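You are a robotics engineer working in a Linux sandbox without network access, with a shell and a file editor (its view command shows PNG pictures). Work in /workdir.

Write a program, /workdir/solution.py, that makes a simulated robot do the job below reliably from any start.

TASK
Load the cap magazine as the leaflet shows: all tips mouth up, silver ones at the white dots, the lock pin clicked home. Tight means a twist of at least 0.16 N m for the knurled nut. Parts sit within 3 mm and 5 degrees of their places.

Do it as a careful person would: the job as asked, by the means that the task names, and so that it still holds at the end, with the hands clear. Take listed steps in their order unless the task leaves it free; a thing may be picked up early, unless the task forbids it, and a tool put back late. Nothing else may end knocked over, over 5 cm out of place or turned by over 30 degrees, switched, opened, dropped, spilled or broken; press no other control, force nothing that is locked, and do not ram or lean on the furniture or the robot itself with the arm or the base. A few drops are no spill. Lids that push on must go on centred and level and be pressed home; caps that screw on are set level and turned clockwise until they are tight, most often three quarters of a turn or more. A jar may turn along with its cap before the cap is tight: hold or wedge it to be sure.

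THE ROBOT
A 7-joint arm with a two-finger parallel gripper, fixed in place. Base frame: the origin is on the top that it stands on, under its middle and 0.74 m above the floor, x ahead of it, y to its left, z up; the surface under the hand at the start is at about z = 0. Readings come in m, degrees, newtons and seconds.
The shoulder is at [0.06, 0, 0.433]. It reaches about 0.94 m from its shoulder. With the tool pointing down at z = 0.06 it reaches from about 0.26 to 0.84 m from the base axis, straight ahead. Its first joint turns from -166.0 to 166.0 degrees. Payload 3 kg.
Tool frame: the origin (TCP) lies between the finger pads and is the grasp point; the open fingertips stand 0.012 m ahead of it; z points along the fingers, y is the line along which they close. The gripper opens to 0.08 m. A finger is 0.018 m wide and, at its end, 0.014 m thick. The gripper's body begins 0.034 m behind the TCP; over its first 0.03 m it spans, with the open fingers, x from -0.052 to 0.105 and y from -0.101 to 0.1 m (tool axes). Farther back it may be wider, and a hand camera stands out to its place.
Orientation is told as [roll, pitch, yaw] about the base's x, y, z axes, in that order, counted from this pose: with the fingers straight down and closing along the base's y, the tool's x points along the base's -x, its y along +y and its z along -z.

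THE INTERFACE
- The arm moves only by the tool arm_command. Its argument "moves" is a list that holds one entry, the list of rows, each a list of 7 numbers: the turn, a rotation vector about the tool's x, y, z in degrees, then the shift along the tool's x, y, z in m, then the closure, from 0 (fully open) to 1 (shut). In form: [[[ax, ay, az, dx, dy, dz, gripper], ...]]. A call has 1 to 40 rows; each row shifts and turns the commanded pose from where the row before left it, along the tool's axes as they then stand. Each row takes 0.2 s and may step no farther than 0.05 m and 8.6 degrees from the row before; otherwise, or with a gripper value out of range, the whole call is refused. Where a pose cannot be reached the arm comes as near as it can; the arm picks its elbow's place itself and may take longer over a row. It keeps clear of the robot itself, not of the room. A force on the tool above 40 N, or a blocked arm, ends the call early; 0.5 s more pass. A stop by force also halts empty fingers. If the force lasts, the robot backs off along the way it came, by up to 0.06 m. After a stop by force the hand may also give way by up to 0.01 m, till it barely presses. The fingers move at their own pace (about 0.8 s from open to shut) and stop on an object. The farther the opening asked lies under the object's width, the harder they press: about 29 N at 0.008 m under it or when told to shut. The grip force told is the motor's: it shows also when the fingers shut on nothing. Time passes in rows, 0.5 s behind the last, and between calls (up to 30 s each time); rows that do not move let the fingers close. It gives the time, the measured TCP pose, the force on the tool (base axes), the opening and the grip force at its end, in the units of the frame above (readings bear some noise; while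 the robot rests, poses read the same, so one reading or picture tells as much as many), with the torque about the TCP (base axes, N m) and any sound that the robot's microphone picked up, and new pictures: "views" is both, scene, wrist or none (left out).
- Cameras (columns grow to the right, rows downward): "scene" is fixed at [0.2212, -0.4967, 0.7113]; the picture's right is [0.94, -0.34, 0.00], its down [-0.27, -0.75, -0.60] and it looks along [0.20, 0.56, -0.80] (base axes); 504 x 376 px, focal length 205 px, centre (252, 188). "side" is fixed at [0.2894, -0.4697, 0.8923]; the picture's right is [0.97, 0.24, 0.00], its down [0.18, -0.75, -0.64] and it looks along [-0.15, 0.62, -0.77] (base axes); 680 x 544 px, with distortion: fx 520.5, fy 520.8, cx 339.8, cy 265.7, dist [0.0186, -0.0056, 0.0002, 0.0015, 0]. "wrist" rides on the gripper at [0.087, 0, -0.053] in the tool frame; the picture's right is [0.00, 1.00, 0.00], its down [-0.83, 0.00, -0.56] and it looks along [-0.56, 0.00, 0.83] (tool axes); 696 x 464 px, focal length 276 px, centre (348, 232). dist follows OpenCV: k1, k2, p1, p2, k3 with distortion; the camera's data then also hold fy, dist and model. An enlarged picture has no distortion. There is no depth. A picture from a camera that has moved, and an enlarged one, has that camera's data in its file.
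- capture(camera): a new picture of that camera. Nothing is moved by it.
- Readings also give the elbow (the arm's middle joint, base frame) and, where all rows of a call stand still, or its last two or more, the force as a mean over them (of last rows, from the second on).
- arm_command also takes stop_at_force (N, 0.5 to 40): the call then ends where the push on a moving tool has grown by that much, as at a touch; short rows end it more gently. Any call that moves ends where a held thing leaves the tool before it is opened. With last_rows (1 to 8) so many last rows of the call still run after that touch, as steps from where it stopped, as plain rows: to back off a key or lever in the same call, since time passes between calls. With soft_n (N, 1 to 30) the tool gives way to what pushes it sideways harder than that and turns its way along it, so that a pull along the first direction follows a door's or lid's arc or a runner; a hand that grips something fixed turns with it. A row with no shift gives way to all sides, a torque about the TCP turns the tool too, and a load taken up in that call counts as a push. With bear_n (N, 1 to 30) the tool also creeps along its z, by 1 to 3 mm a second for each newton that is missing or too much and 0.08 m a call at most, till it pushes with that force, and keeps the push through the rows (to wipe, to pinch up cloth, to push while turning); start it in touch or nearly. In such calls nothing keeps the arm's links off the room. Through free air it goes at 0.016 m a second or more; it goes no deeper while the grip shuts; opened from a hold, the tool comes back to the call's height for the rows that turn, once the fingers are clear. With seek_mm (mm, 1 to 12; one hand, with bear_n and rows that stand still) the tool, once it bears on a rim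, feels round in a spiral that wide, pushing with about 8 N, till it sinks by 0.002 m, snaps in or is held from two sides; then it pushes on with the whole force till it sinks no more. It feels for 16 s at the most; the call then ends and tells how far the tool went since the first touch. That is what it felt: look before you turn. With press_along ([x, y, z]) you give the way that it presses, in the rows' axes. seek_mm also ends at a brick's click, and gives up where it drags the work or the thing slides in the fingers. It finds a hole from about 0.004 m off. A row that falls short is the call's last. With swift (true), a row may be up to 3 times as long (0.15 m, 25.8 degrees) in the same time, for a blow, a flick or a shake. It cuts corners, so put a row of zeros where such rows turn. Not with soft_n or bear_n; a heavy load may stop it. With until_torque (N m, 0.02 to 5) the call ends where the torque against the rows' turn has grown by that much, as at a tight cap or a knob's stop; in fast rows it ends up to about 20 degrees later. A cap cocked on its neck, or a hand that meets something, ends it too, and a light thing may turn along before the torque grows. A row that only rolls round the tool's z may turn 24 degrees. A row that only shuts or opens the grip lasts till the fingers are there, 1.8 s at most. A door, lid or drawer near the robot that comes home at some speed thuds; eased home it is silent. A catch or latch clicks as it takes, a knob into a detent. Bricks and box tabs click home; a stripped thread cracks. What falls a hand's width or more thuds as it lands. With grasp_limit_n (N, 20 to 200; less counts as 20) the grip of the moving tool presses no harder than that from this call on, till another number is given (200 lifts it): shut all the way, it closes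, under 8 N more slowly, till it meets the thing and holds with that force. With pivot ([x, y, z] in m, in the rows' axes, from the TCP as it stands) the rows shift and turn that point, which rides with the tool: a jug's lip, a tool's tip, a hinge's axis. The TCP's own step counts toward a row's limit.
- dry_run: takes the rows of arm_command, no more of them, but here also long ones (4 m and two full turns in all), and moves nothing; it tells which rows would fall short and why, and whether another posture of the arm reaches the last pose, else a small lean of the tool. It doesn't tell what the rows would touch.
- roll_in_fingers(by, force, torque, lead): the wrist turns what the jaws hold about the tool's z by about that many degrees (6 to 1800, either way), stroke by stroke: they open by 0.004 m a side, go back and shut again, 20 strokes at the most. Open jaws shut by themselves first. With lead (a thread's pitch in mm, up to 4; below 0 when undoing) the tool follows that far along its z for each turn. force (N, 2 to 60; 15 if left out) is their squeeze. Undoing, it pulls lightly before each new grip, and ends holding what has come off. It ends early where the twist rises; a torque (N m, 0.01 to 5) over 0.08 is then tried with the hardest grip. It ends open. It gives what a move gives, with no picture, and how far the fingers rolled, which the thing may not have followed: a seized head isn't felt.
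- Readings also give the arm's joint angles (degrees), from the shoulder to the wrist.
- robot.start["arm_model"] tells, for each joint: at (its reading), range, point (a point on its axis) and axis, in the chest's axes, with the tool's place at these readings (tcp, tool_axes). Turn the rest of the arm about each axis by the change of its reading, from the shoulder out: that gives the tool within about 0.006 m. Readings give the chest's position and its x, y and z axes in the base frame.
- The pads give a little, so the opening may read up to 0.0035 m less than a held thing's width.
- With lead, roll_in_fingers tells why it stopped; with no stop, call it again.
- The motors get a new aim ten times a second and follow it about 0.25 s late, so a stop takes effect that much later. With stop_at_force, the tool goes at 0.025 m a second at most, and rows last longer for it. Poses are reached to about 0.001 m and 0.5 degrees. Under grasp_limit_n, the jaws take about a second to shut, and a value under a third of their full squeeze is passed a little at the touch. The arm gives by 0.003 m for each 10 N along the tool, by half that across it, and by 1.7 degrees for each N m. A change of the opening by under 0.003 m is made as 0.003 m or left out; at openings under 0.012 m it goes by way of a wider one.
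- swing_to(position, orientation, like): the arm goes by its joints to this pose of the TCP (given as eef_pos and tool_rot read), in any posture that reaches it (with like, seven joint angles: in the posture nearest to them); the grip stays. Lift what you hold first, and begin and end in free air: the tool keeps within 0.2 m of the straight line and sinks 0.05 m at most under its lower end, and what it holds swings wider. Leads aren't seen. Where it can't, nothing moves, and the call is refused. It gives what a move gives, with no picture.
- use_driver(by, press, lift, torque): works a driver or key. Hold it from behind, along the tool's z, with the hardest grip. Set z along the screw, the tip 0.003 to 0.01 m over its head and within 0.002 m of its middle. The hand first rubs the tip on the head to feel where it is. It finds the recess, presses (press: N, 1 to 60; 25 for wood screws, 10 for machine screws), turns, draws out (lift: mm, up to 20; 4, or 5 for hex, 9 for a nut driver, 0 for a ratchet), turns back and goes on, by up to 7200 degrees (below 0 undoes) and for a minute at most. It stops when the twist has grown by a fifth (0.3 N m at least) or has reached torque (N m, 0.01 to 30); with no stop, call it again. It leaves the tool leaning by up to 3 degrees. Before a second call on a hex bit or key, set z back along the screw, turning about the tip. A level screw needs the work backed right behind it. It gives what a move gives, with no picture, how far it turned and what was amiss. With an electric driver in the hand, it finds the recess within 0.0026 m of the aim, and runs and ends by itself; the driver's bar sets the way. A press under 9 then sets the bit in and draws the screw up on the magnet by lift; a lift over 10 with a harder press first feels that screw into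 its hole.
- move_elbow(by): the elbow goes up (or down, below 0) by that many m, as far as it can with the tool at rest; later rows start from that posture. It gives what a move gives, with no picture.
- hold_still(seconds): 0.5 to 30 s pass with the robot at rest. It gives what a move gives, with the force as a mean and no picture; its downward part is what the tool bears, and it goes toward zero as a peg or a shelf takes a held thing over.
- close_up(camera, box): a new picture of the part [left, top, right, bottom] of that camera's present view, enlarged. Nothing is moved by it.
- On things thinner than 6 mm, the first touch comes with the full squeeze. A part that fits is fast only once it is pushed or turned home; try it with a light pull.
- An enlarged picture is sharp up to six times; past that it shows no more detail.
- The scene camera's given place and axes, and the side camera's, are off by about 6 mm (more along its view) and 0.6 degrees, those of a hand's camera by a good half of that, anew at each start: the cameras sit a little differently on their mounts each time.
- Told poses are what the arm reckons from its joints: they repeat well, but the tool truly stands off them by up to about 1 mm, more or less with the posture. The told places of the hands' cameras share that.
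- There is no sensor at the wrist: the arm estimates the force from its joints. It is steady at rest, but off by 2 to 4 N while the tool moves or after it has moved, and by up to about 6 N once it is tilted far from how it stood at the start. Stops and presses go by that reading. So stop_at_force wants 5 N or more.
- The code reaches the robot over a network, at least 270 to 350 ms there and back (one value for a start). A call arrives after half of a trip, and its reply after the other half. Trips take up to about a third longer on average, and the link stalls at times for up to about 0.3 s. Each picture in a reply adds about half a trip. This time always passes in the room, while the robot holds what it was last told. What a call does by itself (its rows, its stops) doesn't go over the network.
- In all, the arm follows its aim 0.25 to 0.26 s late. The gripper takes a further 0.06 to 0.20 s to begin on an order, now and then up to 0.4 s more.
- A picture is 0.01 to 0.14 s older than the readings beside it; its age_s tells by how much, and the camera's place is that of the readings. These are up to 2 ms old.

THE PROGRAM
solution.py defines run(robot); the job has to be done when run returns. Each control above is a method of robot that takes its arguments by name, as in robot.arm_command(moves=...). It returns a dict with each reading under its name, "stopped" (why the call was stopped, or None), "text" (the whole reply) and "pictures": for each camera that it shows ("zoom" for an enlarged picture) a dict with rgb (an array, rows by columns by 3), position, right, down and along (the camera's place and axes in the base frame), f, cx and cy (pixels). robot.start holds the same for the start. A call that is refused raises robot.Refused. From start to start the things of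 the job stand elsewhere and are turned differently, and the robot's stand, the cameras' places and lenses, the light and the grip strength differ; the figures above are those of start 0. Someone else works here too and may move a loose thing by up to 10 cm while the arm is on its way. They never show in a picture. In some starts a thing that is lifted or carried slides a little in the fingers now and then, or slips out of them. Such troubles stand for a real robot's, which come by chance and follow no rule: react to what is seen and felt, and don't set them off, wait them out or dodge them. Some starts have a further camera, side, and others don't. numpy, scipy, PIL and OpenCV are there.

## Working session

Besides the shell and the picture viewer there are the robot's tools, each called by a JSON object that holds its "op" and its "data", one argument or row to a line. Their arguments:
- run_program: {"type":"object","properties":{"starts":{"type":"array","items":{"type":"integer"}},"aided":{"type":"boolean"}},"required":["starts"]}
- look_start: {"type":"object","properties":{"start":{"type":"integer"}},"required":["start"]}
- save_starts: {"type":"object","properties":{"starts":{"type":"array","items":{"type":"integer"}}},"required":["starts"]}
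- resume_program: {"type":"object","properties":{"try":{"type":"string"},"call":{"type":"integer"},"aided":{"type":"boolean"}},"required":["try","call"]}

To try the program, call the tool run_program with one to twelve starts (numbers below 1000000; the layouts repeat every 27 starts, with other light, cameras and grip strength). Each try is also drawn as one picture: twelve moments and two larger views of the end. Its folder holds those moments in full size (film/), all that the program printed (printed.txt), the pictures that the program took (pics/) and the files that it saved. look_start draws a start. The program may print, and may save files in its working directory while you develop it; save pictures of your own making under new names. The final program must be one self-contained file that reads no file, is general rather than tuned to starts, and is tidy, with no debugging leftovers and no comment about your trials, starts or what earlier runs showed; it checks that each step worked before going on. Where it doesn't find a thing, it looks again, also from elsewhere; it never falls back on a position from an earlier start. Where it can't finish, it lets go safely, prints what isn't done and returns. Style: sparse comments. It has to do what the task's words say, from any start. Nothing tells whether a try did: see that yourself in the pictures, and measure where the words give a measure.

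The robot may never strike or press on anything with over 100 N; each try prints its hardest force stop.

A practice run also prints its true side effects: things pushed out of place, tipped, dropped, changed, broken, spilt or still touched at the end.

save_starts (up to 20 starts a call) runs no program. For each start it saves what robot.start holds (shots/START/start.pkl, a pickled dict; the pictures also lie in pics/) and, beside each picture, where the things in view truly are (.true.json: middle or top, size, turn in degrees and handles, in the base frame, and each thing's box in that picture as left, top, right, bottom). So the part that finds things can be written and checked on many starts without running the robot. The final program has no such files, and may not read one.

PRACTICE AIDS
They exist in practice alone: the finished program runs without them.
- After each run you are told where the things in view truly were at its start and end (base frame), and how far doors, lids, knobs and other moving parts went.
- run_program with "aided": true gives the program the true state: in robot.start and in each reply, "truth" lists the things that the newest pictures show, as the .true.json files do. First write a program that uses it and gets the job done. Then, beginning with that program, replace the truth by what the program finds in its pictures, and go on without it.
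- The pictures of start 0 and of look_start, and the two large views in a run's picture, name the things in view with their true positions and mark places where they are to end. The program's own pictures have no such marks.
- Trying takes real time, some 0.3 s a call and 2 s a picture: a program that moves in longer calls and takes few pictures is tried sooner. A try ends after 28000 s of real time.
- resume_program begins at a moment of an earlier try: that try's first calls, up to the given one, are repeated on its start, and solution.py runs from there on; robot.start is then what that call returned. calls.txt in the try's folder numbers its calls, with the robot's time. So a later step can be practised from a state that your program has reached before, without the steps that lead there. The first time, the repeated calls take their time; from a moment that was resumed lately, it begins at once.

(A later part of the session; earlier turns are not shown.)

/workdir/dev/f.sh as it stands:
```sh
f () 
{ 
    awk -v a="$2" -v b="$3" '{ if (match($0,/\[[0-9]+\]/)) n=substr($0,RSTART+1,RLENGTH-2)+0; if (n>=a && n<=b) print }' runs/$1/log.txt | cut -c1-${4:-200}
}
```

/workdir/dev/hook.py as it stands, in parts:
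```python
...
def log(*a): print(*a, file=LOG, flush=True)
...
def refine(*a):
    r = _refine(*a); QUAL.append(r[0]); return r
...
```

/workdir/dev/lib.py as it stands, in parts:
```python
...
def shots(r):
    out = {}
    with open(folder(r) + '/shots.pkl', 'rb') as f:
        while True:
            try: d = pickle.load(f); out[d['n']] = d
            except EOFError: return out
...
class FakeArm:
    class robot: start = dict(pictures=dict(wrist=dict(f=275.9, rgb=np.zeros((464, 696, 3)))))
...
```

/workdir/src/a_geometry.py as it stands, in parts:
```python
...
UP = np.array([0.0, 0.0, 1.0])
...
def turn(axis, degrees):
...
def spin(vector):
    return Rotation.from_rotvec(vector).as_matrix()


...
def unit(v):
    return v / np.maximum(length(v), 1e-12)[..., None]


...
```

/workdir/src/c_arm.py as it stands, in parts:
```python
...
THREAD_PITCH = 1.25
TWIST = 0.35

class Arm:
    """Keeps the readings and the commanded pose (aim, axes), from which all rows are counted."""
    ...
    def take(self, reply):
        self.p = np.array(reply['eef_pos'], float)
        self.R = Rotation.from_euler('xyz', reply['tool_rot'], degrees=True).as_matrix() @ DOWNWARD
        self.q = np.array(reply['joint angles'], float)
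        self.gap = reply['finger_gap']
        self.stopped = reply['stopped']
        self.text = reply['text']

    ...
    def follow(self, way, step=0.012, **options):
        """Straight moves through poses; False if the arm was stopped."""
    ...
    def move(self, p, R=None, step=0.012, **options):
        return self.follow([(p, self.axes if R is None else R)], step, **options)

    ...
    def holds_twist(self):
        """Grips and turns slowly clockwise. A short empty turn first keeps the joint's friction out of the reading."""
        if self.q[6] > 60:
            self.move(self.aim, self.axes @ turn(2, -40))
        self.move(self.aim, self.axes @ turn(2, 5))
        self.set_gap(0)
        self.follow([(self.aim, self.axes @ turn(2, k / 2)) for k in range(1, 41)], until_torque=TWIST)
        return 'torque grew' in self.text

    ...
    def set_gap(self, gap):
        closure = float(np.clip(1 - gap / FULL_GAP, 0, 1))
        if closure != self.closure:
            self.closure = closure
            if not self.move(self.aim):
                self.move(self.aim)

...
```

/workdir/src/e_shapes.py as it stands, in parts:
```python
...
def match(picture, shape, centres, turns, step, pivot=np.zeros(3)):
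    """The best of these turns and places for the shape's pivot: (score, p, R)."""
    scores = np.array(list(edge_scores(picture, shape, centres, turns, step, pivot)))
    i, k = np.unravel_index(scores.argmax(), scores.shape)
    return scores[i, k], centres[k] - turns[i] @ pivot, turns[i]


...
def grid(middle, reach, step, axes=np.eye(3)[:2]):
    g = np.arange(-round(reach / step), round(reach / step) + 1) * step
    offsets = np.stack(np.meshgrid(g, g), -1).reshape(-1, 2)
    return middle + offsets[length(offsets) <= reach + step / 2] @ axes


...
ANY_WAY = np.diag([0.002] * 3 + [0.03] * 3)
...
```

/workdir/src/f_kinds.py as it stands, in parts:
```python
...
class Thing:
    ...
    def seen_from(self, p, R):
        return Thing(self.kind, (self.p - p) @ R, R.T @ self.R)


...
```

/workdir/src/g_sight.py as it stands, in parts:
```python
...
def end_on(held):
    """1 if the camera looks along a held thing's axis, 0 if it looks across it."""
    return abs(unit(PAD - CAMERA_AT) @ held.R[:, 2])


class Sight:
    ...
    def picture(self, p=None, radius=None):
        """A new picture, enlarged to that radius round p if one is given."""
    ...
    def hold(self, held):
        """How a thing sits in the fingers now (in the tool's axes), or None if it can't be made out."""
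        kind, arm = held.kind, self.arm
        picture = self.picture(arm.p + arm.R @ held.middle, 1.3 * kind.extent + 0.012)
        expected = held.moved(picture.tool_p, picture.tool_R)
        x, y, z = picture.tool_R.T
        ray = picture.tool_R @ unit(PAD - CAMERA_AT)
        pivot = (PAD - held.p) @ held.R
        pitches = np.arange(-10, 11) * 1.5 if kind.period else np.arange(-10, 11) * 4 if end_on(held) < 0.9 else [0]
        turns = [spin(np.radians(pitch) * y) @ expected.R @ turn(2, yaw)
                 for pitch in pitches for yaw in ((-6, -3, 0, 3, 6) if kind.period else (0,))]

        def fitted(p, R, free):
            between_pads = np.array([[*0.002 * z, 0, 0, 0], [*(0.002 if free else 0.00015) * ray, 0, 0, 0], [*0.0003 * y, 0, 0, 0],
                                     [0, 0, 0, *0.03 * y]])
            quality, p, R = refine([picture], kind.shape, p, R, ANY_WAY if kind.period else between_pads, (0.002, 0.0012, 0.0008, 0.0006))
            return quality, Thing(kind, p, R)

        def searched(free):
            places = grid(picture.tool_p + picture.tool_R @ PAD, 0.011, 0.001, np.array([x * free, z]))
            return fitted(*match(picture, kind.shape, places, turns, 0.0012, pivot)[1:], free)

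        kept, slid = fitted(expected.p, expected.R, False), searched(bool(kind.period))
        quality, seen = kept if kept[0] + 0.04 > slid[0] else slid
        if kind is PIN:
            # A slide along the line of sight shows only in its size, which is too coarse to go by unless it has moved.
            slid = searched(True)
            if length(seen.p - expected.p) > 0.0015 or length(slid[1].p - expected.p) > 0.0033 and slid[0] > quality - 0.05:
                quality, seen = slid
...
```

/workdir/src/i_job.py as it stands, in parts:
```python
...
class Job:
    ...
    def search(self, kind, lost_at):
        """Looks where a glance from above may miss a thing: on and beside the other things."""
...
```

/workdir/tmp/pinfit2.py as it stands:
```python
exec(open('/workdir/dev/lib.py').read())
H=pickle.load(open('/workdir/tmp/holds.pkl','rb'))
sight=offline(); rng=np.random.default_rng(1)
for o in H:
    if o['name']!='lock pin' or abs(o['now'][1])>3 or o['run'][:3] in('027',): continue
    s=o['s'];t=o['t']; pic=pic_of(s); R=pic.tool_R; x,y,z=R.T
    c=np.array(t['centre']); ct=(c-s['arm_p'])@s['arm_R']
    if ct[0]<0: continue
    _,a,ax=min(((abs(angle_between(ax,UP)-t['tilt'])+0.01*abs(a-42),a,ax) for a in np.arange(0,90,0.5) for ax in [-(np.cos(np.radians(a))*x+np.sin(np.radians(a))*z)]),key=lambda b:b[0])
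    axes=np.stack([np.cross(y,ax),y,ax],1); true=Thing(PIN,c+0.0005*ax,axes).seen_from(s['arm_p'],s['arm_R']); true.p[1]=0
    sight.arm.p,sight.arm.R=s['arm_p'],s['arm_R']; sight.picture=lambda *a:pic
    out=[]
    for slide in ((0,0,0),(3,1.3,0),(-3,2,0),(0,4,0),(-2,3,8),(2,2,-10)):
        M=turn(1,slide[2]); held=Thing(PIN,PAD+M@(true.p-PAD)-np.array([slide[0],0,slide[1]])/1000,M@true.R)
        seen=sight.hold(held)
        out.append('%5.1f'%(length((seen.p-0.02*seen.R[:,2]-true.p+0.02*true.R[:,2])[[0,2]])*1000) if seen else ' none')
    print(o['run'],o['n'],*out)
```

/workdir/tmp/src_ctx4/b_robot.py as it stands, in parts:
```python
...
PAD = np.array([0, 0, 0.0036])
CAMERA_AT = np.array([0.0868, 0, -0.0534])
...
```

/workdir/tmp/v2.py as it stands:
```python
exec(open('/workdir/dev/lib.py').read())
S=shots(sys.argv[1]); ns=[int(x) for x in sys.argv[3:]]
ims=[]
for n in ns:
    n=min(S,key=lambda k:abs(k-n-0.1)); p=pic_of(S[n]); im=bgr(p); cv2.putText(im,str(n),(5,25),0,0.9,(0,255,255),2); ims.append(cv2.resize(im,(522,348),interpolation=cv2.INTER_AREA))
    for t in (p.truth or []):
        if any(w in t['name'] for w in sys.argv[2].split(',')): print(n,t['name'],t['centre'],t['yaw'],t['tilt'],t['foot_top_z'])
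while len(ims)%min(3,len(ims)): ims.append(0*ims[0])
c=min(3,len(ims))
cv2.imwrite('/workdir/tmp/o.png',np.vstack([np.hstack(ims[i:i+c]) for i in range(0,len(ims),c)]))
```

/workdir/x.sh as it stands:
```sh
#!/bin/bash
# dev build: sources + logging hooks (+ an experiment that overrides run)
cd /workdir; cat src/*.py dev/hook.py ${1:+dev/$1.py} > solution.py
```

```bash
cd /workdir && python3 - <<'EOF'
s=open('src/g_sight.py').read()
a=s.index("        x, y, z = picture.tool_R.T")
s=s[:a]+'''        x, y, z = picture.tool_R.T
        ray = picture.tool_R @ unit(PAD - CAMERA_AT)
        freedom = ANY_WAY if kind.period else np.array([[*0.002 * z, 0, 0, 0], [*0.00015 * ray, 0, 0, 0], [*0.0003 * y, 0, 0, 0],
                                                        [0, 0, 0, *0.03 * y]])
        pivot = (PAD - held.p) @ held.R
        pitches = np.arange(-10, 11) * 1.5 if kind.period else np.arange(-10, 11) * 4 if end_on(held) < 0.9 else [0]
        turns = [spin(np.radians(pitch) * y) @ expected.R @ turn(2, yaw)
                 for pitch in pitches for yaw in ((-6, -3, 0, 3, 6) if kind.period else (0,))]
        places = grid(picture.tool_p + picture.tool_R @ PAD, 0.011, 0.001, np.array([x * bool(kind.period), z]))
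        found = []
        for bonus, (p, R) in ((0.04, (expected.p, expected.R)), (0, match(picture, kind.shape, places, turns, 0.0012, pivot)[1:])):
            quality, p, R = refine([picture], kind.shape, p, R, freedom, (0.002, 0.0012, 0.0008, 0.0006))
            found.append((quality + bonus, Thing(kind, p, R)))
        quality, seen = max(found, key=lambda f: f[0])
        return seen.seen_from(picture.tool_p, picture.tool_R) if quality > 0.4 else None
'''
open('src/g_sight.py','w').write(s)
EOF
python3 tmp/pinfit2.py | awk '{print $1,$2,$3,$6}' | tr '\n' ';'; . dev/f.sh; echo; f 033_start5 488 548 170 | grep -v "^  fit\|come"; grep -h -A1 "^locate" runs/033*/log.txt | grep -v "^--" | cut -c1-150 | head -30
```

```text
030_start15 506 0.6 1.5;030_start15 513 0.4 0.4;030_start23 534 0.8 0.8;030_start23 541 0.3 0.3;031_start1 507 1.8 2.9;031_start1 516 1.0 1.0;031_start11 675 0.3 0.3;031_start11 683 0.5 0.5;033_start2 815 0.3 1.6;033_start2 824 0.4 0.6;033_start24 753 1.8 1.8;033_start24 755 1.8 1.8;033_start24 762 1.4 1.4;033_start24 792 5.7 5.4;033_start24 843 1.7 2.8;033_start24 852 0.9 0.9;033_start5 562 0.3 0.3;033_start5 572 0.5 0.5;033_start6 817 0.6 4.8;033_start6 825 0.3 3.5;033_start6 841 0.8 6.7;033_start6 860 0.2 12.1;033_start6 863 0.8 4.4;033_start6 869 0.1 0.8;033_start6 935 0.4 0.4;033_start6 943 0.8 0.8;033_start9 731 0.2 0.2;033_start9 739 0.5 0.5;
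install[488] t693.5 real326 pin[274.8, 219.0, 55.0]
tighten[488] t693.5 real326
drift[492] t697.5 real327 cover[274.5, 299.0, 51.0]
  -> [-0.3, 0.1, 0.3] q0.57
nut_height[494] t700.5 real329 [274.2, 299.1, 69.3]
  -> 0.007246823665849722 q0.69
roll[499] t706.6 real331 
  [500] t748.0 [275.1, 299.9, 93.5] F [2.1, 0.7, -0.2] gap 45.6 fingers rolled: 600.0 | strokes: 4
  -> False
nut_height[502] t750.9 real349 [274.2, 299.1, 69.3]
  -> 0.004890374956695864 q0.74
roll[507] t755.9 real351 
  [508] t805.4 [274.3, 299.2, 92.5] F [2.1, 0.8, -1.8] gap 44.8 fingers rolled: 600.0 | strokes: 5
  -> False
nut_height[510] t807.7 real372 [274.2, 299.1, 69.3]
  -> 0.003257534873270504 q0.67
roll[515] t812.7 real374 
  [516] t854.0 [274.5, 299.8, 89.5] F [1.1, 1.4, -1.8] gap 44.8 fingers rolled: 600.0 | strokes: 5
  -> False
nut_height[518] t856.4 real394 [274.2, 299.1, 69.3]
  -> 0.0010016586527882981 q0.70
holds_twist[525] t863.8 real397
  -> False
roll[528] t875.9 real402 
  [529] t927.4 [275.2, 299.2, 88.9] F [1.2, 0.3, -0.5] gap 45.2 fingers rolled: 600.0 | strokes: 6
  -> False
nut_height[531] t929.8 real424 [274.2, 299.1, 69.3]
  -> -0.000475374840994941 q0.64
holds_twist[541] t940.5 real428
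  [545] t956.8 [274.2, 299.9, 88.2] F [-0.3, 2.8, 0.4] gap 28.8 stopped in row 37: the torque grew by the amount asked; the commanded pose is now the measured one
  -> True
take[547] t960.4 real438 pin[360.6, 68.7, 8.0] 
locate[209] t279.4 real140  silver tip [204.0, -186.1, 8.0] 0.025
  fit[203] silver tip pitch90 q0.62 [213.9, -193.7, 8.0] yaw144.6 tint [ 0.26  0.45 -0.03] | silver tip d1.9 yaw54.0 tilt90 z-0.003
locate[282] t365.7 real186  silver tip [96.0, -143.7, 8.0] 0.025
  fit[276] silver tip pitch90 q0.73 [108.1, -139.3, 8.0] yaw-158.2 tint [ 0.    0.44 -0.03] | silver tip d1.9 yaw112.0 tilt90 z-0.003
locate[344] t442.3 real233  silver tip [158.5, -120.7, 13.0] 0.025
  fit[338] silver tip pitch0 q0.74 [157.9, -121.2, 0.0] yaw0.0 tint [-0.03  0.5  -0.03] | silver tip d0.2 yaw87.0 tilt0 z0.0
locate[406] t516.8 real275  silver tip [158.5, -121.1, 13.0] 0.025
  fit[400] silver tip pitch0 q0.73 [158.0, -121.1, 0.0] yaw0.0 tint [-0.04  0.5  -0.03] | silver tip d0.1 yaw87.0 tilt0 z0.0
locate[468] t591.8 real318  silver tip [158.4, -121.3, 13.0] 0.025
  fit[462] silver tip pitch0 q0.79 [157.6, -121.1, 0.0] yaw-0.0 tint [-0.05  0.5  -0.03] | silver tip d0.5 yaw87.0 tilt0 z0.0
locate[529] t665.9 real363  silver tip [158.4, -121.1, 13.0] 0.025
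  fit[523] silver tip pitch0 q0.75 [158.1, -121.1, 0.0] yaw-0.0 tint [-0.04  0.49 -0.03] | silver tip d0.1 yaw87.0 tilt0 z0.0
locate[590] t739.0 real403  silver tip [158.6, -121.1, 13.0] 0.025
  fit[584] silver tip pitch0 q0.70 [157.8, -121.4, 0.0] yaw-0.0 tint [-0.02  0.49 -0.03] | silver tip d0.4 yaw87.0 tilt0 z0.0
locate[650] t811.8 real444  silver tip [158.4, -121.0, 13.0] 0.025
  fit[644] silver tip pitch0 q0.72 [158.0, -121.4, 0.0] yaw-0.0 tint [-0.03  0.5  -0.03] | silver tip d0.4 yaw87.0 tilt0 z0.0
locate[707] t883.1 real482  silver tip [158.4, -121.2, 13.0] 0.025
  fit[701] silver tip pitch0 q0.77 [157.8, -121.0, 0.0] yaw-0.0 tint [-0.03  0.5  -0.03] | silver tip d0.2 yaw87.0 tilt0 z0.0
locate[763] t954.6 real519  silver tip [158.2, -121.1, 13.0] 0.025
  fit[757] silver tip pitch0 q0.85 [157.5, -121.0, 0.0] yaw-0.0 tint [-0.02  0.49 -0.04] | silver tip d0.5 yaw87.0 tilt0 z0.0
locate[825] t1029.0 real555  silver tip [158.3, -121.1, 13.0] 0.025
  fit[819] silver tip pitch0 q0.78 [157.9, -121.0, 0.0] yaw0.0 tint [-0.02  0.49 -0.04] | silver tip d0.1 yaw87.0 tilt0 z0.0
locate[882] t1098.6 real595  silver tip [158.5, -121.0, 13.0] 0.025
  fit[876] silver tip pitch0 q0.81 [157.6, -121.1, 0.0] yaw-0.0 tint [-0.04  0.5  -0.04] | silver tip d0.4 yaw87.0 tilt0 z0.0
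locate[943] t1173.0 real637  silver tip [158.3, -121.0, 13.0] 0.025
  fit[937] silver tip pitch0 q0.78 [157.7, -121.1, 0.0] yaw-0.0 tint [-0.05  0.49 -0.03] | silver tip d0.3 yaw87.0 tilt0 z0.0
locate[1005] t1247.4 real678  silver tip [158.2, -121.1, 13.0] 0.025
  fit[999] silver tip pitch0 q0.74 [157.8, -121.3, 0.0] yaw-0.0 tint [-0.04  0.5  -0.03] | silver tip d0.3 yaw87.0 tilt0 z0.0
locate[154] t204.8 real99  silver tip [296.6, 8.8, 8.0] 0.025
  fit[147] silver tip pitch90 q0.70 [307.9, 7.9, 8.0] yaw-179.7 tint [ 0.13  0.43 -0.03] | silver tip d3.5 yaw-90.0 tilt90 z-0.001
```

```bash
cd /workdir && cat > tmp/nut.py <<'EOF'
exec(open('/workdir/dev/lib.py').read())
import re
for d in sorted(sum([glob.glob(f'/workdir/runs/{a}*') for a in sys.argv[1:]],[])):
    L=open(d+'/log.txt').read().split('\n'); S=shots(d.split('/')[-1])
    i=[k for k,l in enumerate(L) if l.startswith('tighten')]
    if not i: continue
    n0=int(re.search(r'\[(\d+)\]',L[i[0]])[1]); out=[]
    for l in L[i[0]:]:
        if l.startswith('take['): n1=int(re.search(r'\[(\d+)\]',l)[1]); break
        m=re.match(r'  \[(\d+)\].*(row \d+: the torque|rolled: [\d.-]+|torque asked)',l)
        if m: out.append((int(m[1]),m[2][:11]+('!' if 'torque asked' in l else '')))
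    for n,s in S.items():
        if n0<n<n1+40:
            for t in s['truth'] or []:
                if 'nut' in t['name']: out.append((n,f"y{t['yaw']:.0f}z{t['foot_top_z'][0]*1000:.0f}"))
    print(d.split('/')[-1],*[o[1] for o in sorted(out)])
EOF
python3 tmp/nut.py 033; grep -n "torque" runs/033_start5/calls.txt | tail -2 | cut -c1-300; sed -n 543,547p runs/033_start5/calls.txt | cut -c1-200
```

```text
033_start2 y23z77 y23z77 rolled: 600 y142z75 rolled: 600 y-102z73 rolled: 600 y15z71 torque aske! y28z69 row 28: the y28z69 y28z69 y28z69 y28z69 y28z69
033_start24 y-166z77 y-166z77 rolled: 600 y-40z75 rolled: 600 y78z73 rolled: 600 y173z71 rolled: 600 y-168z69 row 4: the  y-168z69 y-168z69 y-168z69 y-168z69
033_start5 y-27z77 y-27z77 rolled: 600 y99z75 rolled: 600 y-142z73 rolled: 600 y-22z71 rolled: 600 y-29z69 row 37: the y-29z69 y-29z69 y-29z69 y-29z69
033_start6 y-175z77 y-175z77 rolled: 600 y-57z75 rolled: 600 y63z73 rolled: 600 y-178z71 torque aske! y-174z69 row 3: the  y-174z69 y-174z69 y-174z69 y-174z69 y-174z69
033_start9 y-62z77 y-62z77 rolled: 600 y56z75 rolled: 600 y177z73 rolled: 600 y-63z71 torque aske! y-79z69 rolled: 600 y-79z69 row 37: the y-79z69 y-79z69 y-79z69 y-79z69 y-79z69
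543 943.7 s arm_command
544 945.2 s arm_command
545 956.8 s arm_command
546 958.3 s arm_command
547 960.4 s arm_command
```

```bash
cd /workdir && cat > dev/e13.py <<'EOF'
def run(robot):
    arm = Arm(robot)
    def tq(r): return r['wrist_torque'][2], r['tool_rot'][2], r['finger_gap'], r['grasp_force']
    print('start', arm.q[6], tq(robot.start))
    for lim in (0.25, 0.30):
        arm.set_gap(0.044)
        arm.move(arm.aim, arm.axes @ turn(2, -25)); print('back', tq(robot.hold_still(seconds=0.5)))
        arm.move(arm.aim, arm.axes @ turn(2, 5)); print('pre', tq(robot.hold_still(seconds=0.5)))
        arm.set_gap(0); print('shut', tq(robot.hold_still(seconds=0.5)))
        arm.follow([(arm.aim, arm.axes @ turn(2, k / 2)) for k in range(1, 41)], until_torque=lim)
        print(lim, arm.stopped and arm.stopped[:20], tq(robot.hold_still(seconds=0.5)))
    arm.set_gap(0.044); arm.move(arm.aim, arm.axes @ turn(2, -25)); arm.move(arm.aim, arm.axes @ turn(2, 5)); arm.set_gap(0)
    print([tq(robot.arm_command(moves=[[[0, 0, 0.7, 0, 0, 0, 1]] * 2]))[:2] for _ in range(12)])
    arm.take(robot.hold_still(seconds=0.5)); arm.aim, arm.axes = arm.p, arm.R
    arm.set_gap(0.044); arm.move(arm.aim + 0.04 * UP)
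EOF
./x.sh e13
```

```text
(no output)
```

{"op": "resume_program", "data": {
  "try": "033_start5",
  "call": 541
}}

```text
start 5: the program ran to its end; ended at 1001 s after 37 calls; force stops 0; side effects: none; picture: runs/034_start5/film.png
truly, at the start (base frame, m): pocket wheel middle [0.29, 0.481, 0.013], turned -147.0 degrees; copper tip middle [0.14, 0.566, 0.012], turned 143.0 degrees; copper tip middle [0.074, 0.606, 0.012], turned -144.0 degrees; copper tip middle [0.26, 0.6, 0.016], turned -90.0 degrees; copper tip middle [0.424, 0.534, 0.012], turned 68.0 degrees; copper tip middle [0.428, 0.603, 0.012], turned 46.0 degrees; copper tip middle [0.491, 0.576, 0.012], turned -66.0 degrees; silver tip middle [0.174, -0.01, 0.012], turned 104.0 degrees; silver tip middle [0.322, -0.016, 0.012], turned -92.0 degrees; silver tip middle [0.364, -0.041, 0.012], turned 74.0 degrees; silver tip middle [0.421, -0.003, 0.012], turned 74.0 degrees; drum cover middle [0.237, 0.105, 0.009], turned -160.0 degrees; knurled nut middle [0.383, 0.314, 0.008], turned -29.0 degrees; lock pin middle [0.361, 0.069, 0.008], turned 82.0 degrees; copper tip block middle [0.26, 0.62, 0.008], turned -90.0 degrees
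truly, at the end (base frame, m): pocket wheel middle [0.275, 0.3, 0.039], turned -90.0 degrees; copper tip middle [0.314, 0.272, 0.038], turned -70.0 degrees; copper tip middle [0.237, 0.327, 0.038], turned -105.0 degrees; copper tip middle [0.322, 0.299, 0.038], turned -19.0 degrees; copper tip middle [0.26, 0.344, 0.038], turned 8.0 degrees; copper tip middle [0.237, 0.271, 0.038], turned 77.0 degrees; copper tip middle [0.26, 0.255, 0.038], turned -125.0 degrees; silver tip middle [0.228, 0.3, 0.038], turned -76.0 degrees; silver tip middle [0.289, 0.344, 0.038], turned 8.0 degrees; silver tip middle [0.313, 0.327, 0.038], turned 74.0 degrees; silver tip middle [0.29, 0.255, 0.038], turned 104.0 degrees; drum cover middle [0.275, 0.286, 0.06], turned -90.0 degrees; knurled nut middle [0.275, 0.3, 0.077], turned -29.0 degrees; lock pin middle [0.361, 0.069, 0.008], turned 82.0 degrees; pin block middle [0.36, 0.13, 0.011], turned -90.0 degrees; leaflet middle [0.558, 0.248, 0.133], turned -96.0 degrees
start 69.7 (-0.08, -47.7, 0.0452, 0.1)
back (-0.04, -23.0, 0.0452, 0.1)
pre (-0.07, -27.8, 0.0452, 0.0)
shut (-0.07, -27.8, 0.0288, 32.4)
0.25 stopped in row 4: th (-0.05, -28.8, 0.0288, 31.6)
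back (-0.04, -3.8, 0.0436, 0.0)
pre (-0.02, -8.6, 0.0436, 0.0)
shut (-0.03, -8.6, 0.0296, 32.2)
0.3 None (0.19, -28.4, 0.0288, 32.1)
[(0.26, -9.4), (0.24, -11.2), (0.1, -12.5), (0.07, -14.0), (0.06, -15.4), (0.06, -17.0), (0.03, -18.5), (0.08, -19.6), (0.09, -21.3), (0.13, -22.6), (-0.01, -24.1), (-0.1, -25.6)]
```

```bash
cd /workdir && cat > dev/e13.py <<'EOF'
def run(robot):
    arm = Arm(robot); p, R = arm.aim, arm.axes
    def stroke(pace, lim, grip):
        arm.set_gap(0.044)
        arm.move(p, R @ turn(2, -35)); arm.move(p, R @ turn(2, -30))
        if grip: arm.set_gap(0)
        n = min(40, int(45 / pace))
        arm.follow([(arm.aim, arm.axes @ turn(2, k * pace)) for k in range(1, n + 1)], until_torque=lim)
        return arm.stopped[15:17] if arm.stopped else '-'
    for pace in (1, 2, 4, 6):
        print('pace', pace, 'nut', [(lim, stroke(pace, lim, 1)) for lim in (0.25, 0.35, 0.35, 0.5, 0.7)], 'air', [(lim, stroke(pace, lim, 0)) for lim in (0.08, 0.12, 0.18, 0.25)])
    arm.set_gap(0.044); arm.move(arm.aim + 0.04 * UP)
EOF
./x.sh e13
```

```text
(no output)
```

{"op": "resume_program", "data": {
  "try": "033_start5",
  "call": 541
}}

```text
start 5: the program ran to its end; ended at 1257 s after 150 calls; force stops 0; side effects: none; picture: runs/035_start5/film.png
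truly, at the start (base frame, m): pocket wheel middle [0.29, 0.481, 0.013], turned -147.0 degrees; copper tip middle [0.14, 0.566, 0.012], turned 143.0 degrees; copper tip middle [0.074, 0.606, 0.012], turned -144.0 degrees; copper tip middle [0.26, 0.6, 0.016], turned -90.0 degrees; copper tip middle [0.424, 0.534, 0.012], turned 68.0 degrees; copper tip middle [0.428, 0.603, 0.012], turned 46.0 degrees; copper tip middle [0.491, 0.576, 0.012], turned -66.0 degrees; silver tip middle [0.174, -0.01, 0.012], turned 104.0 degrees; silver tip middle [0.322, -0.016, 0.012], turned -92.0 degrees; silver tip middle [0.364, -0.041, 0.012], turned 74.0 degrees; silver tip middle [0.421, -0.003, 0.012], turned 74.0 degrees; drum cover middle [0.237, 0.105, 0.009], turned -160.0 degrees; knurled nut middle [0.383, 0.314, 0.008], turned -29.0 degrees; lock pin middle [0.361, 0.069, 0.008], turned 82.0 degrees; copper tip block middle [0.26, 0.62, 0.008], turned -90.0 degrees
truly, at the end (base frame, m): pocket wheel middle [0.275, 0.3, 0.039], turned -90.0 degrees; copper tip middle [0.314, 0.272, 0.038], turned -70.0 degrees; copper tip middle [0.237, 0.327, 0.038], turned -105.0 degrees; copper tip middle [0.322, 0.299, 0.038], turned -19.0 degrees; copper tip middle [0.26, 0.344, 0.038], turned 8.0 degrees; copper tip middle [0.237, 0.271, 0.038], turned 77.0 degrees; copper tip middle [0.26, 0.255, 0.038], turned -125.0 degrees; silver tip middle [0.228, 0.3, 0.038], turned -76.0 degrees; silver tip middle [0.289, 0.344, 0.038], turned 8.0 degrees; silver tip middle [0.313, 0.327, 0.038], turned 74.0 degrees; silver tip middle [0.29, 0.255, 0.038], turned 104.0 degrees; drum cover middle [0.275, 0.286, 0.06], turned -90.0 degrees; knurled nut middle [0.275, 0.3, 0.077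], turned -29.0 degrees; lock pin middle [0.361, 0.069, 0.008], turned 82.0 degrees; pin block middle [0.36, 0.13, 0.011], turned -90.0 degrees; leaflet middle [0.558, 0.248, 0.133], turned -96.0 degrees
pace 1 nut [(0.25, '11'), (0.35, '14'), (0.35, '14'), (0.5, '13'), (0.7, '-')] air [(0.08, '17'), (0.12, '-'), (0.18, '-'), (0.25, '-')]
pace 2 nut [(0.25, '8:'), (0.35, '8:'), (0.35, '8:'), (0.5, '8:'), (0.7, '8:')] air [(0.08, '-'), (0.12, '-'), (0.18, '-'), (0.25, '-')]
pace 4 nut [(0.25, '5:'), (0.35, '5:'), (0.35, '5:'), (0.5, '5:'), (0.7, '-')] air [(0.08, '11'), (0.12, '-'), (0.18, '-'), (0.25, '-')]
pace 6 nut [(0.25, '5:'), (0.35, '5:'), (0.35, '6:'), (0.5, '-'), (0.7, '-')] air [(0.08, '-'), (0.12, '-'), (0.18, '-'), (0.25, '-')]
```

```bash
cd /workdir && python3 - <<'EOF'
def sub(f,a,b,n=1):
    s=open(f).read(); assert a in s,(f,a); open(f,'w').write(s.replace(a,b,n))
sub('src/c_arm.py','TWIST = 0.35','TWIST = 0.32')
sub('src/c_arm.py','''        if self.q[6] > 60:
            self.move(self.aim, self.axes @ turn(2, -40))''','''        if self.q[6] > 50:
            self.move(self.aim, self.axes @ turn(2, -65))''')
sub('src/c_arm.py','turn(2, k / 2)) for k in range(1, 41)]','turn(2, 1.25 * k)) for k in range(1, 41)]')
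EOF
./x.sh
```

```text
(no output)
```

{"op": "run_program", "data": {
  "starts": [0,4,7,8,10,12,13,14],
  "aided": true
}}

```text
start 0: the program ran to its end; ended at 1478 s after 891 calls; force stops 0; side effects: none; picture: runs/036_start0/film.png
truly, at the start (base frame, m): pocket wheel middle [0.132, 0.306, 0.013], turned -45.0 degrees; copper tip middle [0.204, 0.45, 0.012], turned 34.0 degrees; copper tip middle [0.319, 0.648, 0.012], turned -71.0 degrees; copper tip middle [0.264, 0.512, 0.016], turned -94.0 degrees; copper tip middle [0.266, 0.552, 0.016], turned -94.0 degrees; copper tip middle [0.303, 0.509, 0.016], turned -94.0 degrees; copper tip middle [0.215, 0.664, 0.012], turned 104.0 degrees; silver tip middle [0.158, -0.121, 0.012], turned 87.0 degrees; silver tip middle [0.113, -0.149, 0.012], turned 6.0 degrees; silver tip middle [0.224, -0.204, 0.012], turned 5.0 degrees; silver tip middle [0.419, -0.07, 0.012], turned -32.0 degrees; drum cover middle [0.237, 0.005, 0.009], turned -160.0 degrees; knurled nut middle [0.466, 0.049, 0.008], turned 4.0 degrees; lock pin middle [0.375, 0.044, 0.008], turned 65.0 degrees; pin block middle [0.369, 0.01, 0.011], turned -75.0 degrees; leaflet middle [0.523, 0.333, 0.133], turned -71.0 degrees
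truly, at the end (base frame, m): pocket wheel middle [0.275, 0.2, 0.039], turned -89.0 degrees; copper tip middle [0.314, 0.172, 0.038], turned 105.0 degrees; copper tip middle [0.262, 0.155, 0.038], turned -179.0 degrees; copper tip middle [0.261, 0.244, 0.038], turned -74.0 degrees; copper tip middle [0.322, 0.2, 0.038], turned -96.0 degrees; copper tip middle [0.237, 0.227, 0.038], turned -164.0 degrees; copper tip middle [0.237, 0.172, 0.038], turned 55.0 degrees; silver tip middle [0.29, 0.244, 0.038], turned -153.0 degrees; silver tip middle [0.314, 0.228, 0.038], turned 136.0 degrees; silver tip middle [0.228, 0.2, 0.038], turned 96.0 degrees; silver tip middle [0.29, 0.155, 0.038], turned 36.0 degrees; drum cover middle [0.275, 0.186, 0.06], turned -89.0 degrees; knurled nut middle [0.275, 0.2, 0.077], turned 155.0 degrees; lock pin middle [0.275, 0.12, 0.054], turned 44.0 degrees; pin block middle [0.363, 0.002, 0.011], turned -76.0 degrees; coated tip block middle [0.26, -0.12, 0.008], turned -90.0 degrees

start 4: the program ran to its end; ended at 1229 s after 806 calls; force stops 0; side effects: none; picture: runs/036_start4/film.png
truly, at the start (base frame, m): pocket wheel middle [0.515, 0.301, 0.013], turned 117.0 degrees; copper tip middle [0.56, 0.414, 0.012], turned -113.0 degrees; copper tip middle [0.636, 0.337, 0.012], turned 40.0 degrees; copper tip middle [0.662, 0.265, 0.012], turned 112.0 degrees; copper tip middle [0.733, 0.188, 0.016], turned -159.0 degrees; copper tip middle [0.71, 0.137, 0.016], turned -159.0 degrees; copper tip middle [0.759, 0.266, 0.012], turned 161.0 degrees; silver tip middle [0.204, -0.041, 0.012], turned 69.0 degrees; silver tip middle [0.24, -0.099, 0.016], turned -135.0 degrees; silver tip middle [0.225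, -0.237, 0.012], turned 132.0 degrees; silver tip middle [0.269, -0.127, 0.016], turned -135.0 degrees; drum cover middle [0.267, 0.044, 0.009], turned 129.0 degrees; knurled nut middle [0.651, 0.498, 0.008], turned -160.0 degrees; lock pin middle [0.521, -0.091, 0.008], turned 160.0 degrees
truly, at the end (base frame, m): pocket wheel middle [0.477, 0.088, 0.039], turned -135.0 degrees; copper tip middle [0.484, 0.042, 0.038], turned -143.0 degrees; copper tip middle [0.47, 0.135, 0.038], turned 109.0 degrees; copper tip middle [0.499, 0.13, 0.038], turned 162.0 degrees; copper tip middle [0.431, 0.096, 0.038], turned -130.0 degrees; copper tip middle [0.511, 0.055, 0.038], turned -79.0 degrees; copper tip middle [0.435, 0.067, 0.038], turned 70.0 degrees; silver tip middle [0.445, 0.122, 0.038], turned -140.0 degrees; silver tip middle [0.52, 0.11, 0.038], turned 115.0 degrees; silver tip middle [0.456, 0.047, 0.038], turned -168.0 degrees; silver tip middle [0.524, 0.081, 0.038], turned 24.0 degrees; drum cover middle [0.468, 0.079, 0.06], turned -135.0 degrees; knurled nut middle [0.477, 0.089, 0.079], turned 152.0 degrees; lock pin middle [0.421, 0.032, 0.054], turned -66.0 degrees; pin block middle [0.417, -0.092, 0.011], turned -135.0 degrees; coated tip block middle [0.24, -0.127, 0.008], turned -135.0 degrees

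start 7: the program ran to its end; ended at 1124 s after 671 calls; force stops 0; side effects: none; picture: runs/036_start7/film.png
truly, at the start (base frame, m): pocket wheel middle [0.411, 0.338, 0.013], turned -165.0 degrees; copper tip middle [0.656, 0.191, 0.016], turned -170.0 degrees; copper tip middle [0.796, 0.288, 0.012], turned -114.0 degrees; copper tip middle [0.663, 0.152, 0.016], turned -170.0 degrees; copper tip middle [0.844, 0.296, 0.012], turned -55.0 degrees; copper tip middle [0.584, 0.217, 0.012], turned -160.0 degrees; copper tip middle [0.779, 0.188, 0.012], turned -30.0 degrees; silver tip middle [0.291, -0.207, 0.012], turned -57.0 degrees; silver tip middle [0.24, -0.099, 0.016], turned -135.0 degrees; silver tip middle [0.244, -0.291, 0.012], turned -110.0 degrees; silver tip middle [0.386, -0.213, 0.012], turned -82.0 degrees; drum cover middle [0.313, -0.022, 0.009], turned 155.0 degrees; knurled nut middle [0.616, 0.358, 0.008], turned -14.0 degrees; lock pin middle [0.494, -0.121, 0.008], turned 12.0 degrees; leaflet middle [0.67, -0.188, 0.133], turned -134.0 degrees; pin block middle [0.417, -0.092, 0.011], turned -135.0 degrees
truly, at the end (base frame, m): pocket wheel middle [0.477, 0.088, 0.039], turned -132.0 degrees; copper tip middle [0.497, 0.131, 0.038], turned 60.0 degrees; copper tip middle [0.43, 0.094, 0.038], turned -94.0 degrees; copper tip middle [0.511, 0.056, 0.038], turned 100.0 degrees; copper tip middle [0.436, 0.065, 0.038], turned 35.0 degrees; copper tip middle [0.486, 0.042, 0.038], turned -119.0 degrees; copper tip middle [0.468, 0.135, 0.038], turned 29.0 degrees; silver tip middle [0.518, 0.111, 0.038], turned 55.0 degrees; silver tip middle [0.443, 0.12, 0.038], turned -175.0 degrees; silver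 tip middle [0.524, 0.082, 0.038], turned -93.0 degrees; silver tip middle [0.457, 0.045, 0.038], turned -42.0 degrees; drum cover middle [0.467, 0.079, 0.06], turned -135.0 degrees; knurled nut middle [0.477, 0.088, 0.077], turned -27.0 degrees; lock pin middle [0.421, 0.032, 0.054], turned -42.0 degrees; pin block middle [0.417, -0.092, 0.011], turned -135.0 degrees; coated tip block middle [0.24, -0.127, 0.008], turned -135.0 degrees

start 8: the program ran to its end; ended at 1356 s after 884 calls; force stops 0; side effects: none; picture: runs/036_start8/film.png
truly, at the start (base frame, m): pocket wheel middle [0.116, 0.371, 0.013], turned -36.0 degrees; copper tip middle [0.09, 0.506, 0.012], turned 175.0 degrees; copper tip middle [0.17, 0.491, 0.012], turned -105.0 degrees; copper tip middle [0.274, 0.496, 0.016], turned -93.0 degrees; copper tip middle [0.138, 0.622, 0.012], turned -138.0 degrees; copper tip middle [0.314, 0.494, 0.016], turned -93.0 degrees; copper tip middle [0.316, 0.534, 0.016], turned -93.0 degrees; silver tip middle [0.276, -0.176, 0.012], turned -86.0 degrees; silver tip middle [0.159, -0.105, 0.012], turned -133.0 degrees; silver tip middle [0.376, -0.182, 0.012], turned 31.0 degrees; silver tip middle [0.372, -0.087, 0.012], turned -79.0 degrees; drum cover middle [0.218, 0.008, 0.009], turned -159.0 degrees; knurled nut middle [0.395, 0.515, 0.008], turned 53.0 degrees; lock pin middle [0.408, 0.12, 0.008], turned -126.0 degrees; copper tip block middle [0.275, 0.516, 0.008], turned -93.0 degrees; leaflet middle [0.565, 0.129, 0.133], turned -95.0 degrees
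truly, at the end (base frame, m): pocket wheel middle [0.275, 0.2, 0.039], turned -89.0 degrees; copper tip middle [0.236, 0.228, 0.038], turned 15.0 degrees; copper tip middle [0.313, 0.173, 0.038], turned 175.0 degrees; copper tip middle [0.322, 0.201, 0.038], turned -33.0 degrees; copper tip middle [0.261, 0.156, 0.038], turned -75.0 degrees; copper tip middle [0.26, 0.245, 0.038], turned 159.0 degrees; copper tip middle [0.237, 0.172, 0.038], turned 26.0 degrees; silver tip middle [0.289, 0.245, 0.038], turned -66.0 degrees; silver tip middle [0.228, 0.2, 0.038], turned -44.0 degrees; silver tip middle [0.29, 0.156, 0.038], turned 152.0 degrees; silver tip middle [0.313, 0.228, 0.038], turned -20.0 degrees; drum cover middle [0.275, 0.186, 0.06], turned -90.0 degrees; knurled nut middle [0.275, 0.2, 0.079], turned 96.0 degrees; lock pin middle [0.275, 0.12, 0.054], turned 66.0 degrees; pin block middle [0.36, 0.03, 0.011], turned -90.0 degrees; leaflet middle [0.565, 0.129, 0.133], turned -95.0 degrees

start 10: the program ran to its end; ended at 1149 s after 706 calls; force stops 0; side effects: none; picture: runs/036_start10/film.png
truly, at the start (base frame, m): pocket wheel middle [0.561, 0.282, 0.013], turned -46.0 degrees; copper tip middle [0.569, 0.48, 0.012], turned 84.0 degrees; copper tip middle [0.709, 0.501, 0.012], turned -173.0 degrees; copper tip middle [0.707, 0.305, 0.016], turned -159.0 degrees; copper tip middle [0.699, 0.457, 0.012], turned -40.0 degrees; copper tip middle [0.721, 0.267, 0.016], turned -159.0 degrees; copper tip middle [0.787, 0.238, 0.012], turned -102.0 degrees; silver tip middle [0.154, -0.218, 0.012], turned -47.0 degrees; silver tip middle [0.179, -0.082, 0.016], turned -135.0 degrees; silver tip middle [0.319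, -0.128, 0.012], turned 3.0 degrees; silver tip middle [0.282, -0.178, 0.012], turned -43.0 degrees; drum cover middle [0.276, -0.005, 0.009], turned 136.0 degrees; knurled nut middle [0.702, 0.128, 0.008], turned -119.0 degrees; lock pin middle [0.55, -0.115, 0.008], turned 68.0 degrees; pin block middle [0.417, -0.092, 0.011], turned -135.0 degrees; leaflet middle [0.704, -0.152, 0.133], turned -133.0 degrees
truly, at the end (base frame, m): pocket wheel middle [0.477, 0.089, 0.039], turned -137.0 degrees; copper tip middle [0.483, 0.042, 0.038], turned 43.0 degrees; copper tip middle [0.434, 0.069, 0.038], turned 85.0 degrees; copper tip middle [0.5, 0.13, 0.038], turned -120.0 degrees; copper tip middle [0.431, 0.098, 0.038], turned -70.0 degrees; copper tip middle [0.509, 0.054, 0.038], turned 100.0 degrees; copper tip middle [0.472, 0.135, 0.038], turned -32.0 degrees; silver tip middle [0.52, 0.109, 0.038], turned -117.0 degrees; silver tip middle [0.445, 0.123, 0.038], turned -35.0 degrees; silver tip middle [0.454, 0.047, 0.038], turned 123.0 degrees; silver tip middle [0.523, 0.08, 0.038], turned -5.0 degrees; drum cover middle [0.468, 0.079, 0.06], turned -135.0 degrees; knurled nut middle [0.477, 0.089, 0.077], turned -116.0 degrees; lock pin middle [0.421, 0.032, 0.054], turned -130.0 degrees; pin block middle [0.417, -0.092, 0.011], turned -135.0 degrees; coated tip block middle [0.179, -0.11, 0.008], turned -135.0 degrees

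start 12: the program ran to its end; ended at 1353 s after 795 calls; force stops 0; side effects: none; picture: runs/036_start12/film.png
truly, at the start (base frame, m): pocket wheel middle [0.063, 0.444, 0.013], turned 157.0 degrees; copper tip middle [0.022, 0.551, 0.012], turned 9.0 degrees; copper tip middle [0.097, 0.561, 0.012], turned -118.0 degrees; copper tip middle [0.181, 0.545, 0.012], turned -180.0 degrees; copper tip middle [0.26, 0.64, 0.016], turned -90.0 degrees; copper tip middle [0.3, 0.6, 0.016], turned -90.0 degrees; copper tip middle [0.393, 0.67, 0.012], turned 133.0 degrees; silver tip middle [0.24, 0.0, 0.016], turned -90.0 degrees; silver tip middle [0.339, -0.136, 0.012], turned -37.0 degrees; silver tip middle [0.349, 0.083, 0.012], turned 31.0 degrees; drum cover middle [0.223, 0.113, 0.009], turned -161.0 degrees; knurled nut middle [0.236, 0.723, 0.008], turned 55.0 degrees; lock pin middle [0.422, 0.121, 0.008], turned -157.0 degrees; copper tip block middle [0.26, 0.62, 0.008], turned -90.0 degrees; leaflet middle [0.487, 0.403, 0.133], turned -83.0 degrees
truly, at the end (base frame, m): pocket wheel middle [0.275, 0.3, 0.039], turned -89.0 degrees; copper tip middle [0.26, 0.345, 0.038], turned 42.0 degrees; copper tip middle [0.322, 0.3, 0.038], turned 112.0 degrees; copper tip middle [0.313, 0.273, 0.038], turned 139.0 degrees; copper tip middle [0.238, 0.272, 0.038], turned 100.0 degrees; copper tip middle [0.237, 0.327, 0.038], turned -11.0 degrees; copper tip middle [0.261, 0.255, 0.038], turned -137.0 degrees; silver tip middle [0.228, 0.3, 0.038], turned -135.0 degrees; silver tip middle [0.29, 0.345, 0.038], turned -171.0 degrees; silver tip middle [0.29, 0.255, 0.038], turned -48.0 degrees; silver tip middle [0.313,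 0.328, 0.038], turned 131.0 degrees; drum cover middle [0.275, 0.286, 0.06], turned -90.0 degrees; knurled nut middle [0.275, 0.3, 0.077], turned 34.0 degrees; lock pin middle [0.275, 0.22, 0.055], turned 5.0 degrees; pin block middle [0.36, 0.13, 0.011], turned -90.0 degrees; leaflet middle [0.487, 0.403, 0.133], turned -83.0 degrees

start 13: the program ran to its end; ended at 3726 s after 2462 calls; force stops 0; side effects: none; picture: runs/036_start13/film.png
truly, at the start (base frame, m): pocket wheel middle [0.254, 0.361, 0.013], turned -5.0 degrees; copper tip middle [0.032, 0.316, 0.012], turned -32.0 degrees; copper tip middle [0.212, 0.534, 0.012], turned -63.0 degrees; copper tip middle [0.306, 0.477, 0.016], turned -105.0 degrees; copper tip middle [0.238, 0.6, 0.012], turned -40.0 degrees; copper tip middle [0.345, 0.466, 0.016], turned -105.0 degrees; copper tip middle [0.355, 0.505, 0.016], turned -105.0 degrees; silver tip middle [0.24, -0.1, 0.016], turned -90.0 degrees; silver tip middle [0.187, -0.212, 0.012], turned 74.0 degrees; silver tip middle [0.423, -0.027, 0.012], turned 28.0 degrees; drum cover middle [0.229, 0.014, 0.009], turned -166.0 degrees; knurled nut middle [0.388, 0.174, 0.008], turned 91.0 degrees; lock pin middle [0.376, -0.075, 0.008], turned 174.0 degrees; leaflet middle [0.546, 0.28, 0.133], turned -99.0 degrees; copper tip block middle [0.311, 0.496, 0.008], turned -105.0 degrees
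truly, at the end (base frame, m): pocket wheel middle [0.275, 0.2, 0.039], turned -90.0 degrees; copper tip middle [0.261, 0.155, 0.038], turned -162.0 degrees; copper tip middle [0.313, 0.172, 0.038], turned 47.0 degrees; copper tip middle [0.323, 0.199, 0.038], turned 175.0 degrees; copper tip middle [0.237, 0.172, 0.038], turned -80.0 degrees; copper tip middle [0.261, 0.244, 0.038], turned -74.0 degrees; copper tip middle [0.238, 0.228, 0.038], turned 176.0 degrees; silver tip middle [0.314, 0.227, 0.038], turned -69.0 degrees; silver tip middle [0.29, 0.244, 0.038], turned -156.0 degrees; silver tip middle [0.29, 0.155, 0.038], turned -153.0 degrees; drum cover middle [0.275, 0.186, 0.06], turned -90.0 degrees; knurled nut middle [0.536, -0.069, 0.008], turned -125.0 degrees; lock pin middle [0.376, -0.075, 0.008], turned 174.0 degrees; pin block middle [0.36, 0.03, 0.011], turned -90.0 degrees; coated tip block middle [0.26, -0.12, 0.008], turned -90.0 degrees; leaflet middle [0.546, 0.28, 0.133], turned -99.0 degrees
Stopped: the nut has to be found again. Still to be fitted: nut, pin. The nut is not tightened.

start 14: the program ran to its end; ended at 1187 s after 691 calls; force stops 0; side effects: none; picture: runs/036_start14/film.png
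truly, at the start (base frame, m): pocket wheel middle [0.625, 0.207, 0.013], turned 41.0 degrees; copper tip middle [0.525, 0.365, 0.012], turned 36.0 degrees; copper tip middle [0.602, 0.387, 0.012], turned -79.0 degrees; copper tip middle [0.679, 0.311, 0.016], turned -135.0 degrees; copper tip middle [0.752, 0.422, 0.012], turned 93.0 degrees; copper tip middle [0.707, 0.283, 0.016], turned -135.0 degrees; copper tip middle [0.757, 0.329, 0.012], turned 155.0 degrees; silver tip middle [0.352, -0.117, 0.012], turned 64.0 degrees; silver tip middle [0.248, -0.11, 0.016], turned -142.0 degrees; silver tip middle [0.16, -0.213, 0.012], turned -56.0 degrees; silver tip middle [0.241, -0.166, 0.016], turned -25.0 degrees; drum cover middle [0.275, 0.048, 0.009], turned 124.0 degrees; knurled nut middle [0.473, 0.338, 0.008], turned 139.0 degrees; lock pin middle [0.456, -0.064, 0.008], turned -133.0 degrees; leaflet middle [0.634, -0.121, 0.133], turned -132.0 degrees; pin block middle [0.417, -0.092, 0.011], turned -135.0 degrees
truly, at the end (base frame, m): pocket wheel middle [0.477, 0.088, 0.039], turned -133.0 degrees; copper tip middle [0.485, 0.042, 0.038], turned 46.0 degrees; copper tip middle [0.511, 0.056, 0.038], turned -31.0 degrees; copper tip middle [0.498, 0.13, 0.038], turned 145.0 degrees; copper tip middle [0.435, 0.066, 0.038], turned -166.0 degrees; copper tip middle [0.469, 0.134, 0.038], turned 125.0 degrees; copper tip middle [0.43, 0.095, 0.038], turned 140.0 degrees; silver tip middle [0.456, 0.046, 0.038], turned 123.0 degrees; silver tip middle [0.518, 0.11, 0.038], turned -102.0 degrees; silver tip middle [0.443, 0.121, 0.038], turned -46.0 degrees; silver tip middle [0.524, 0.082, 0.038], turned -75.0 degrees; drum cover middle [0.467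, 0.078, 0.06], turned -135.0 degrees; knurled nut middle [0.477, 0.089, 0.077], turned 100.0 degrees; lock pin middle [0.421, 0.032, 0.054], turned 80.0 degrees; pin block middle [0.417, -0.092, 0.011], turned -135.0 degrees; leaflet middle [0.634, -0.121, 0.133], turned -132.0 degrees
```

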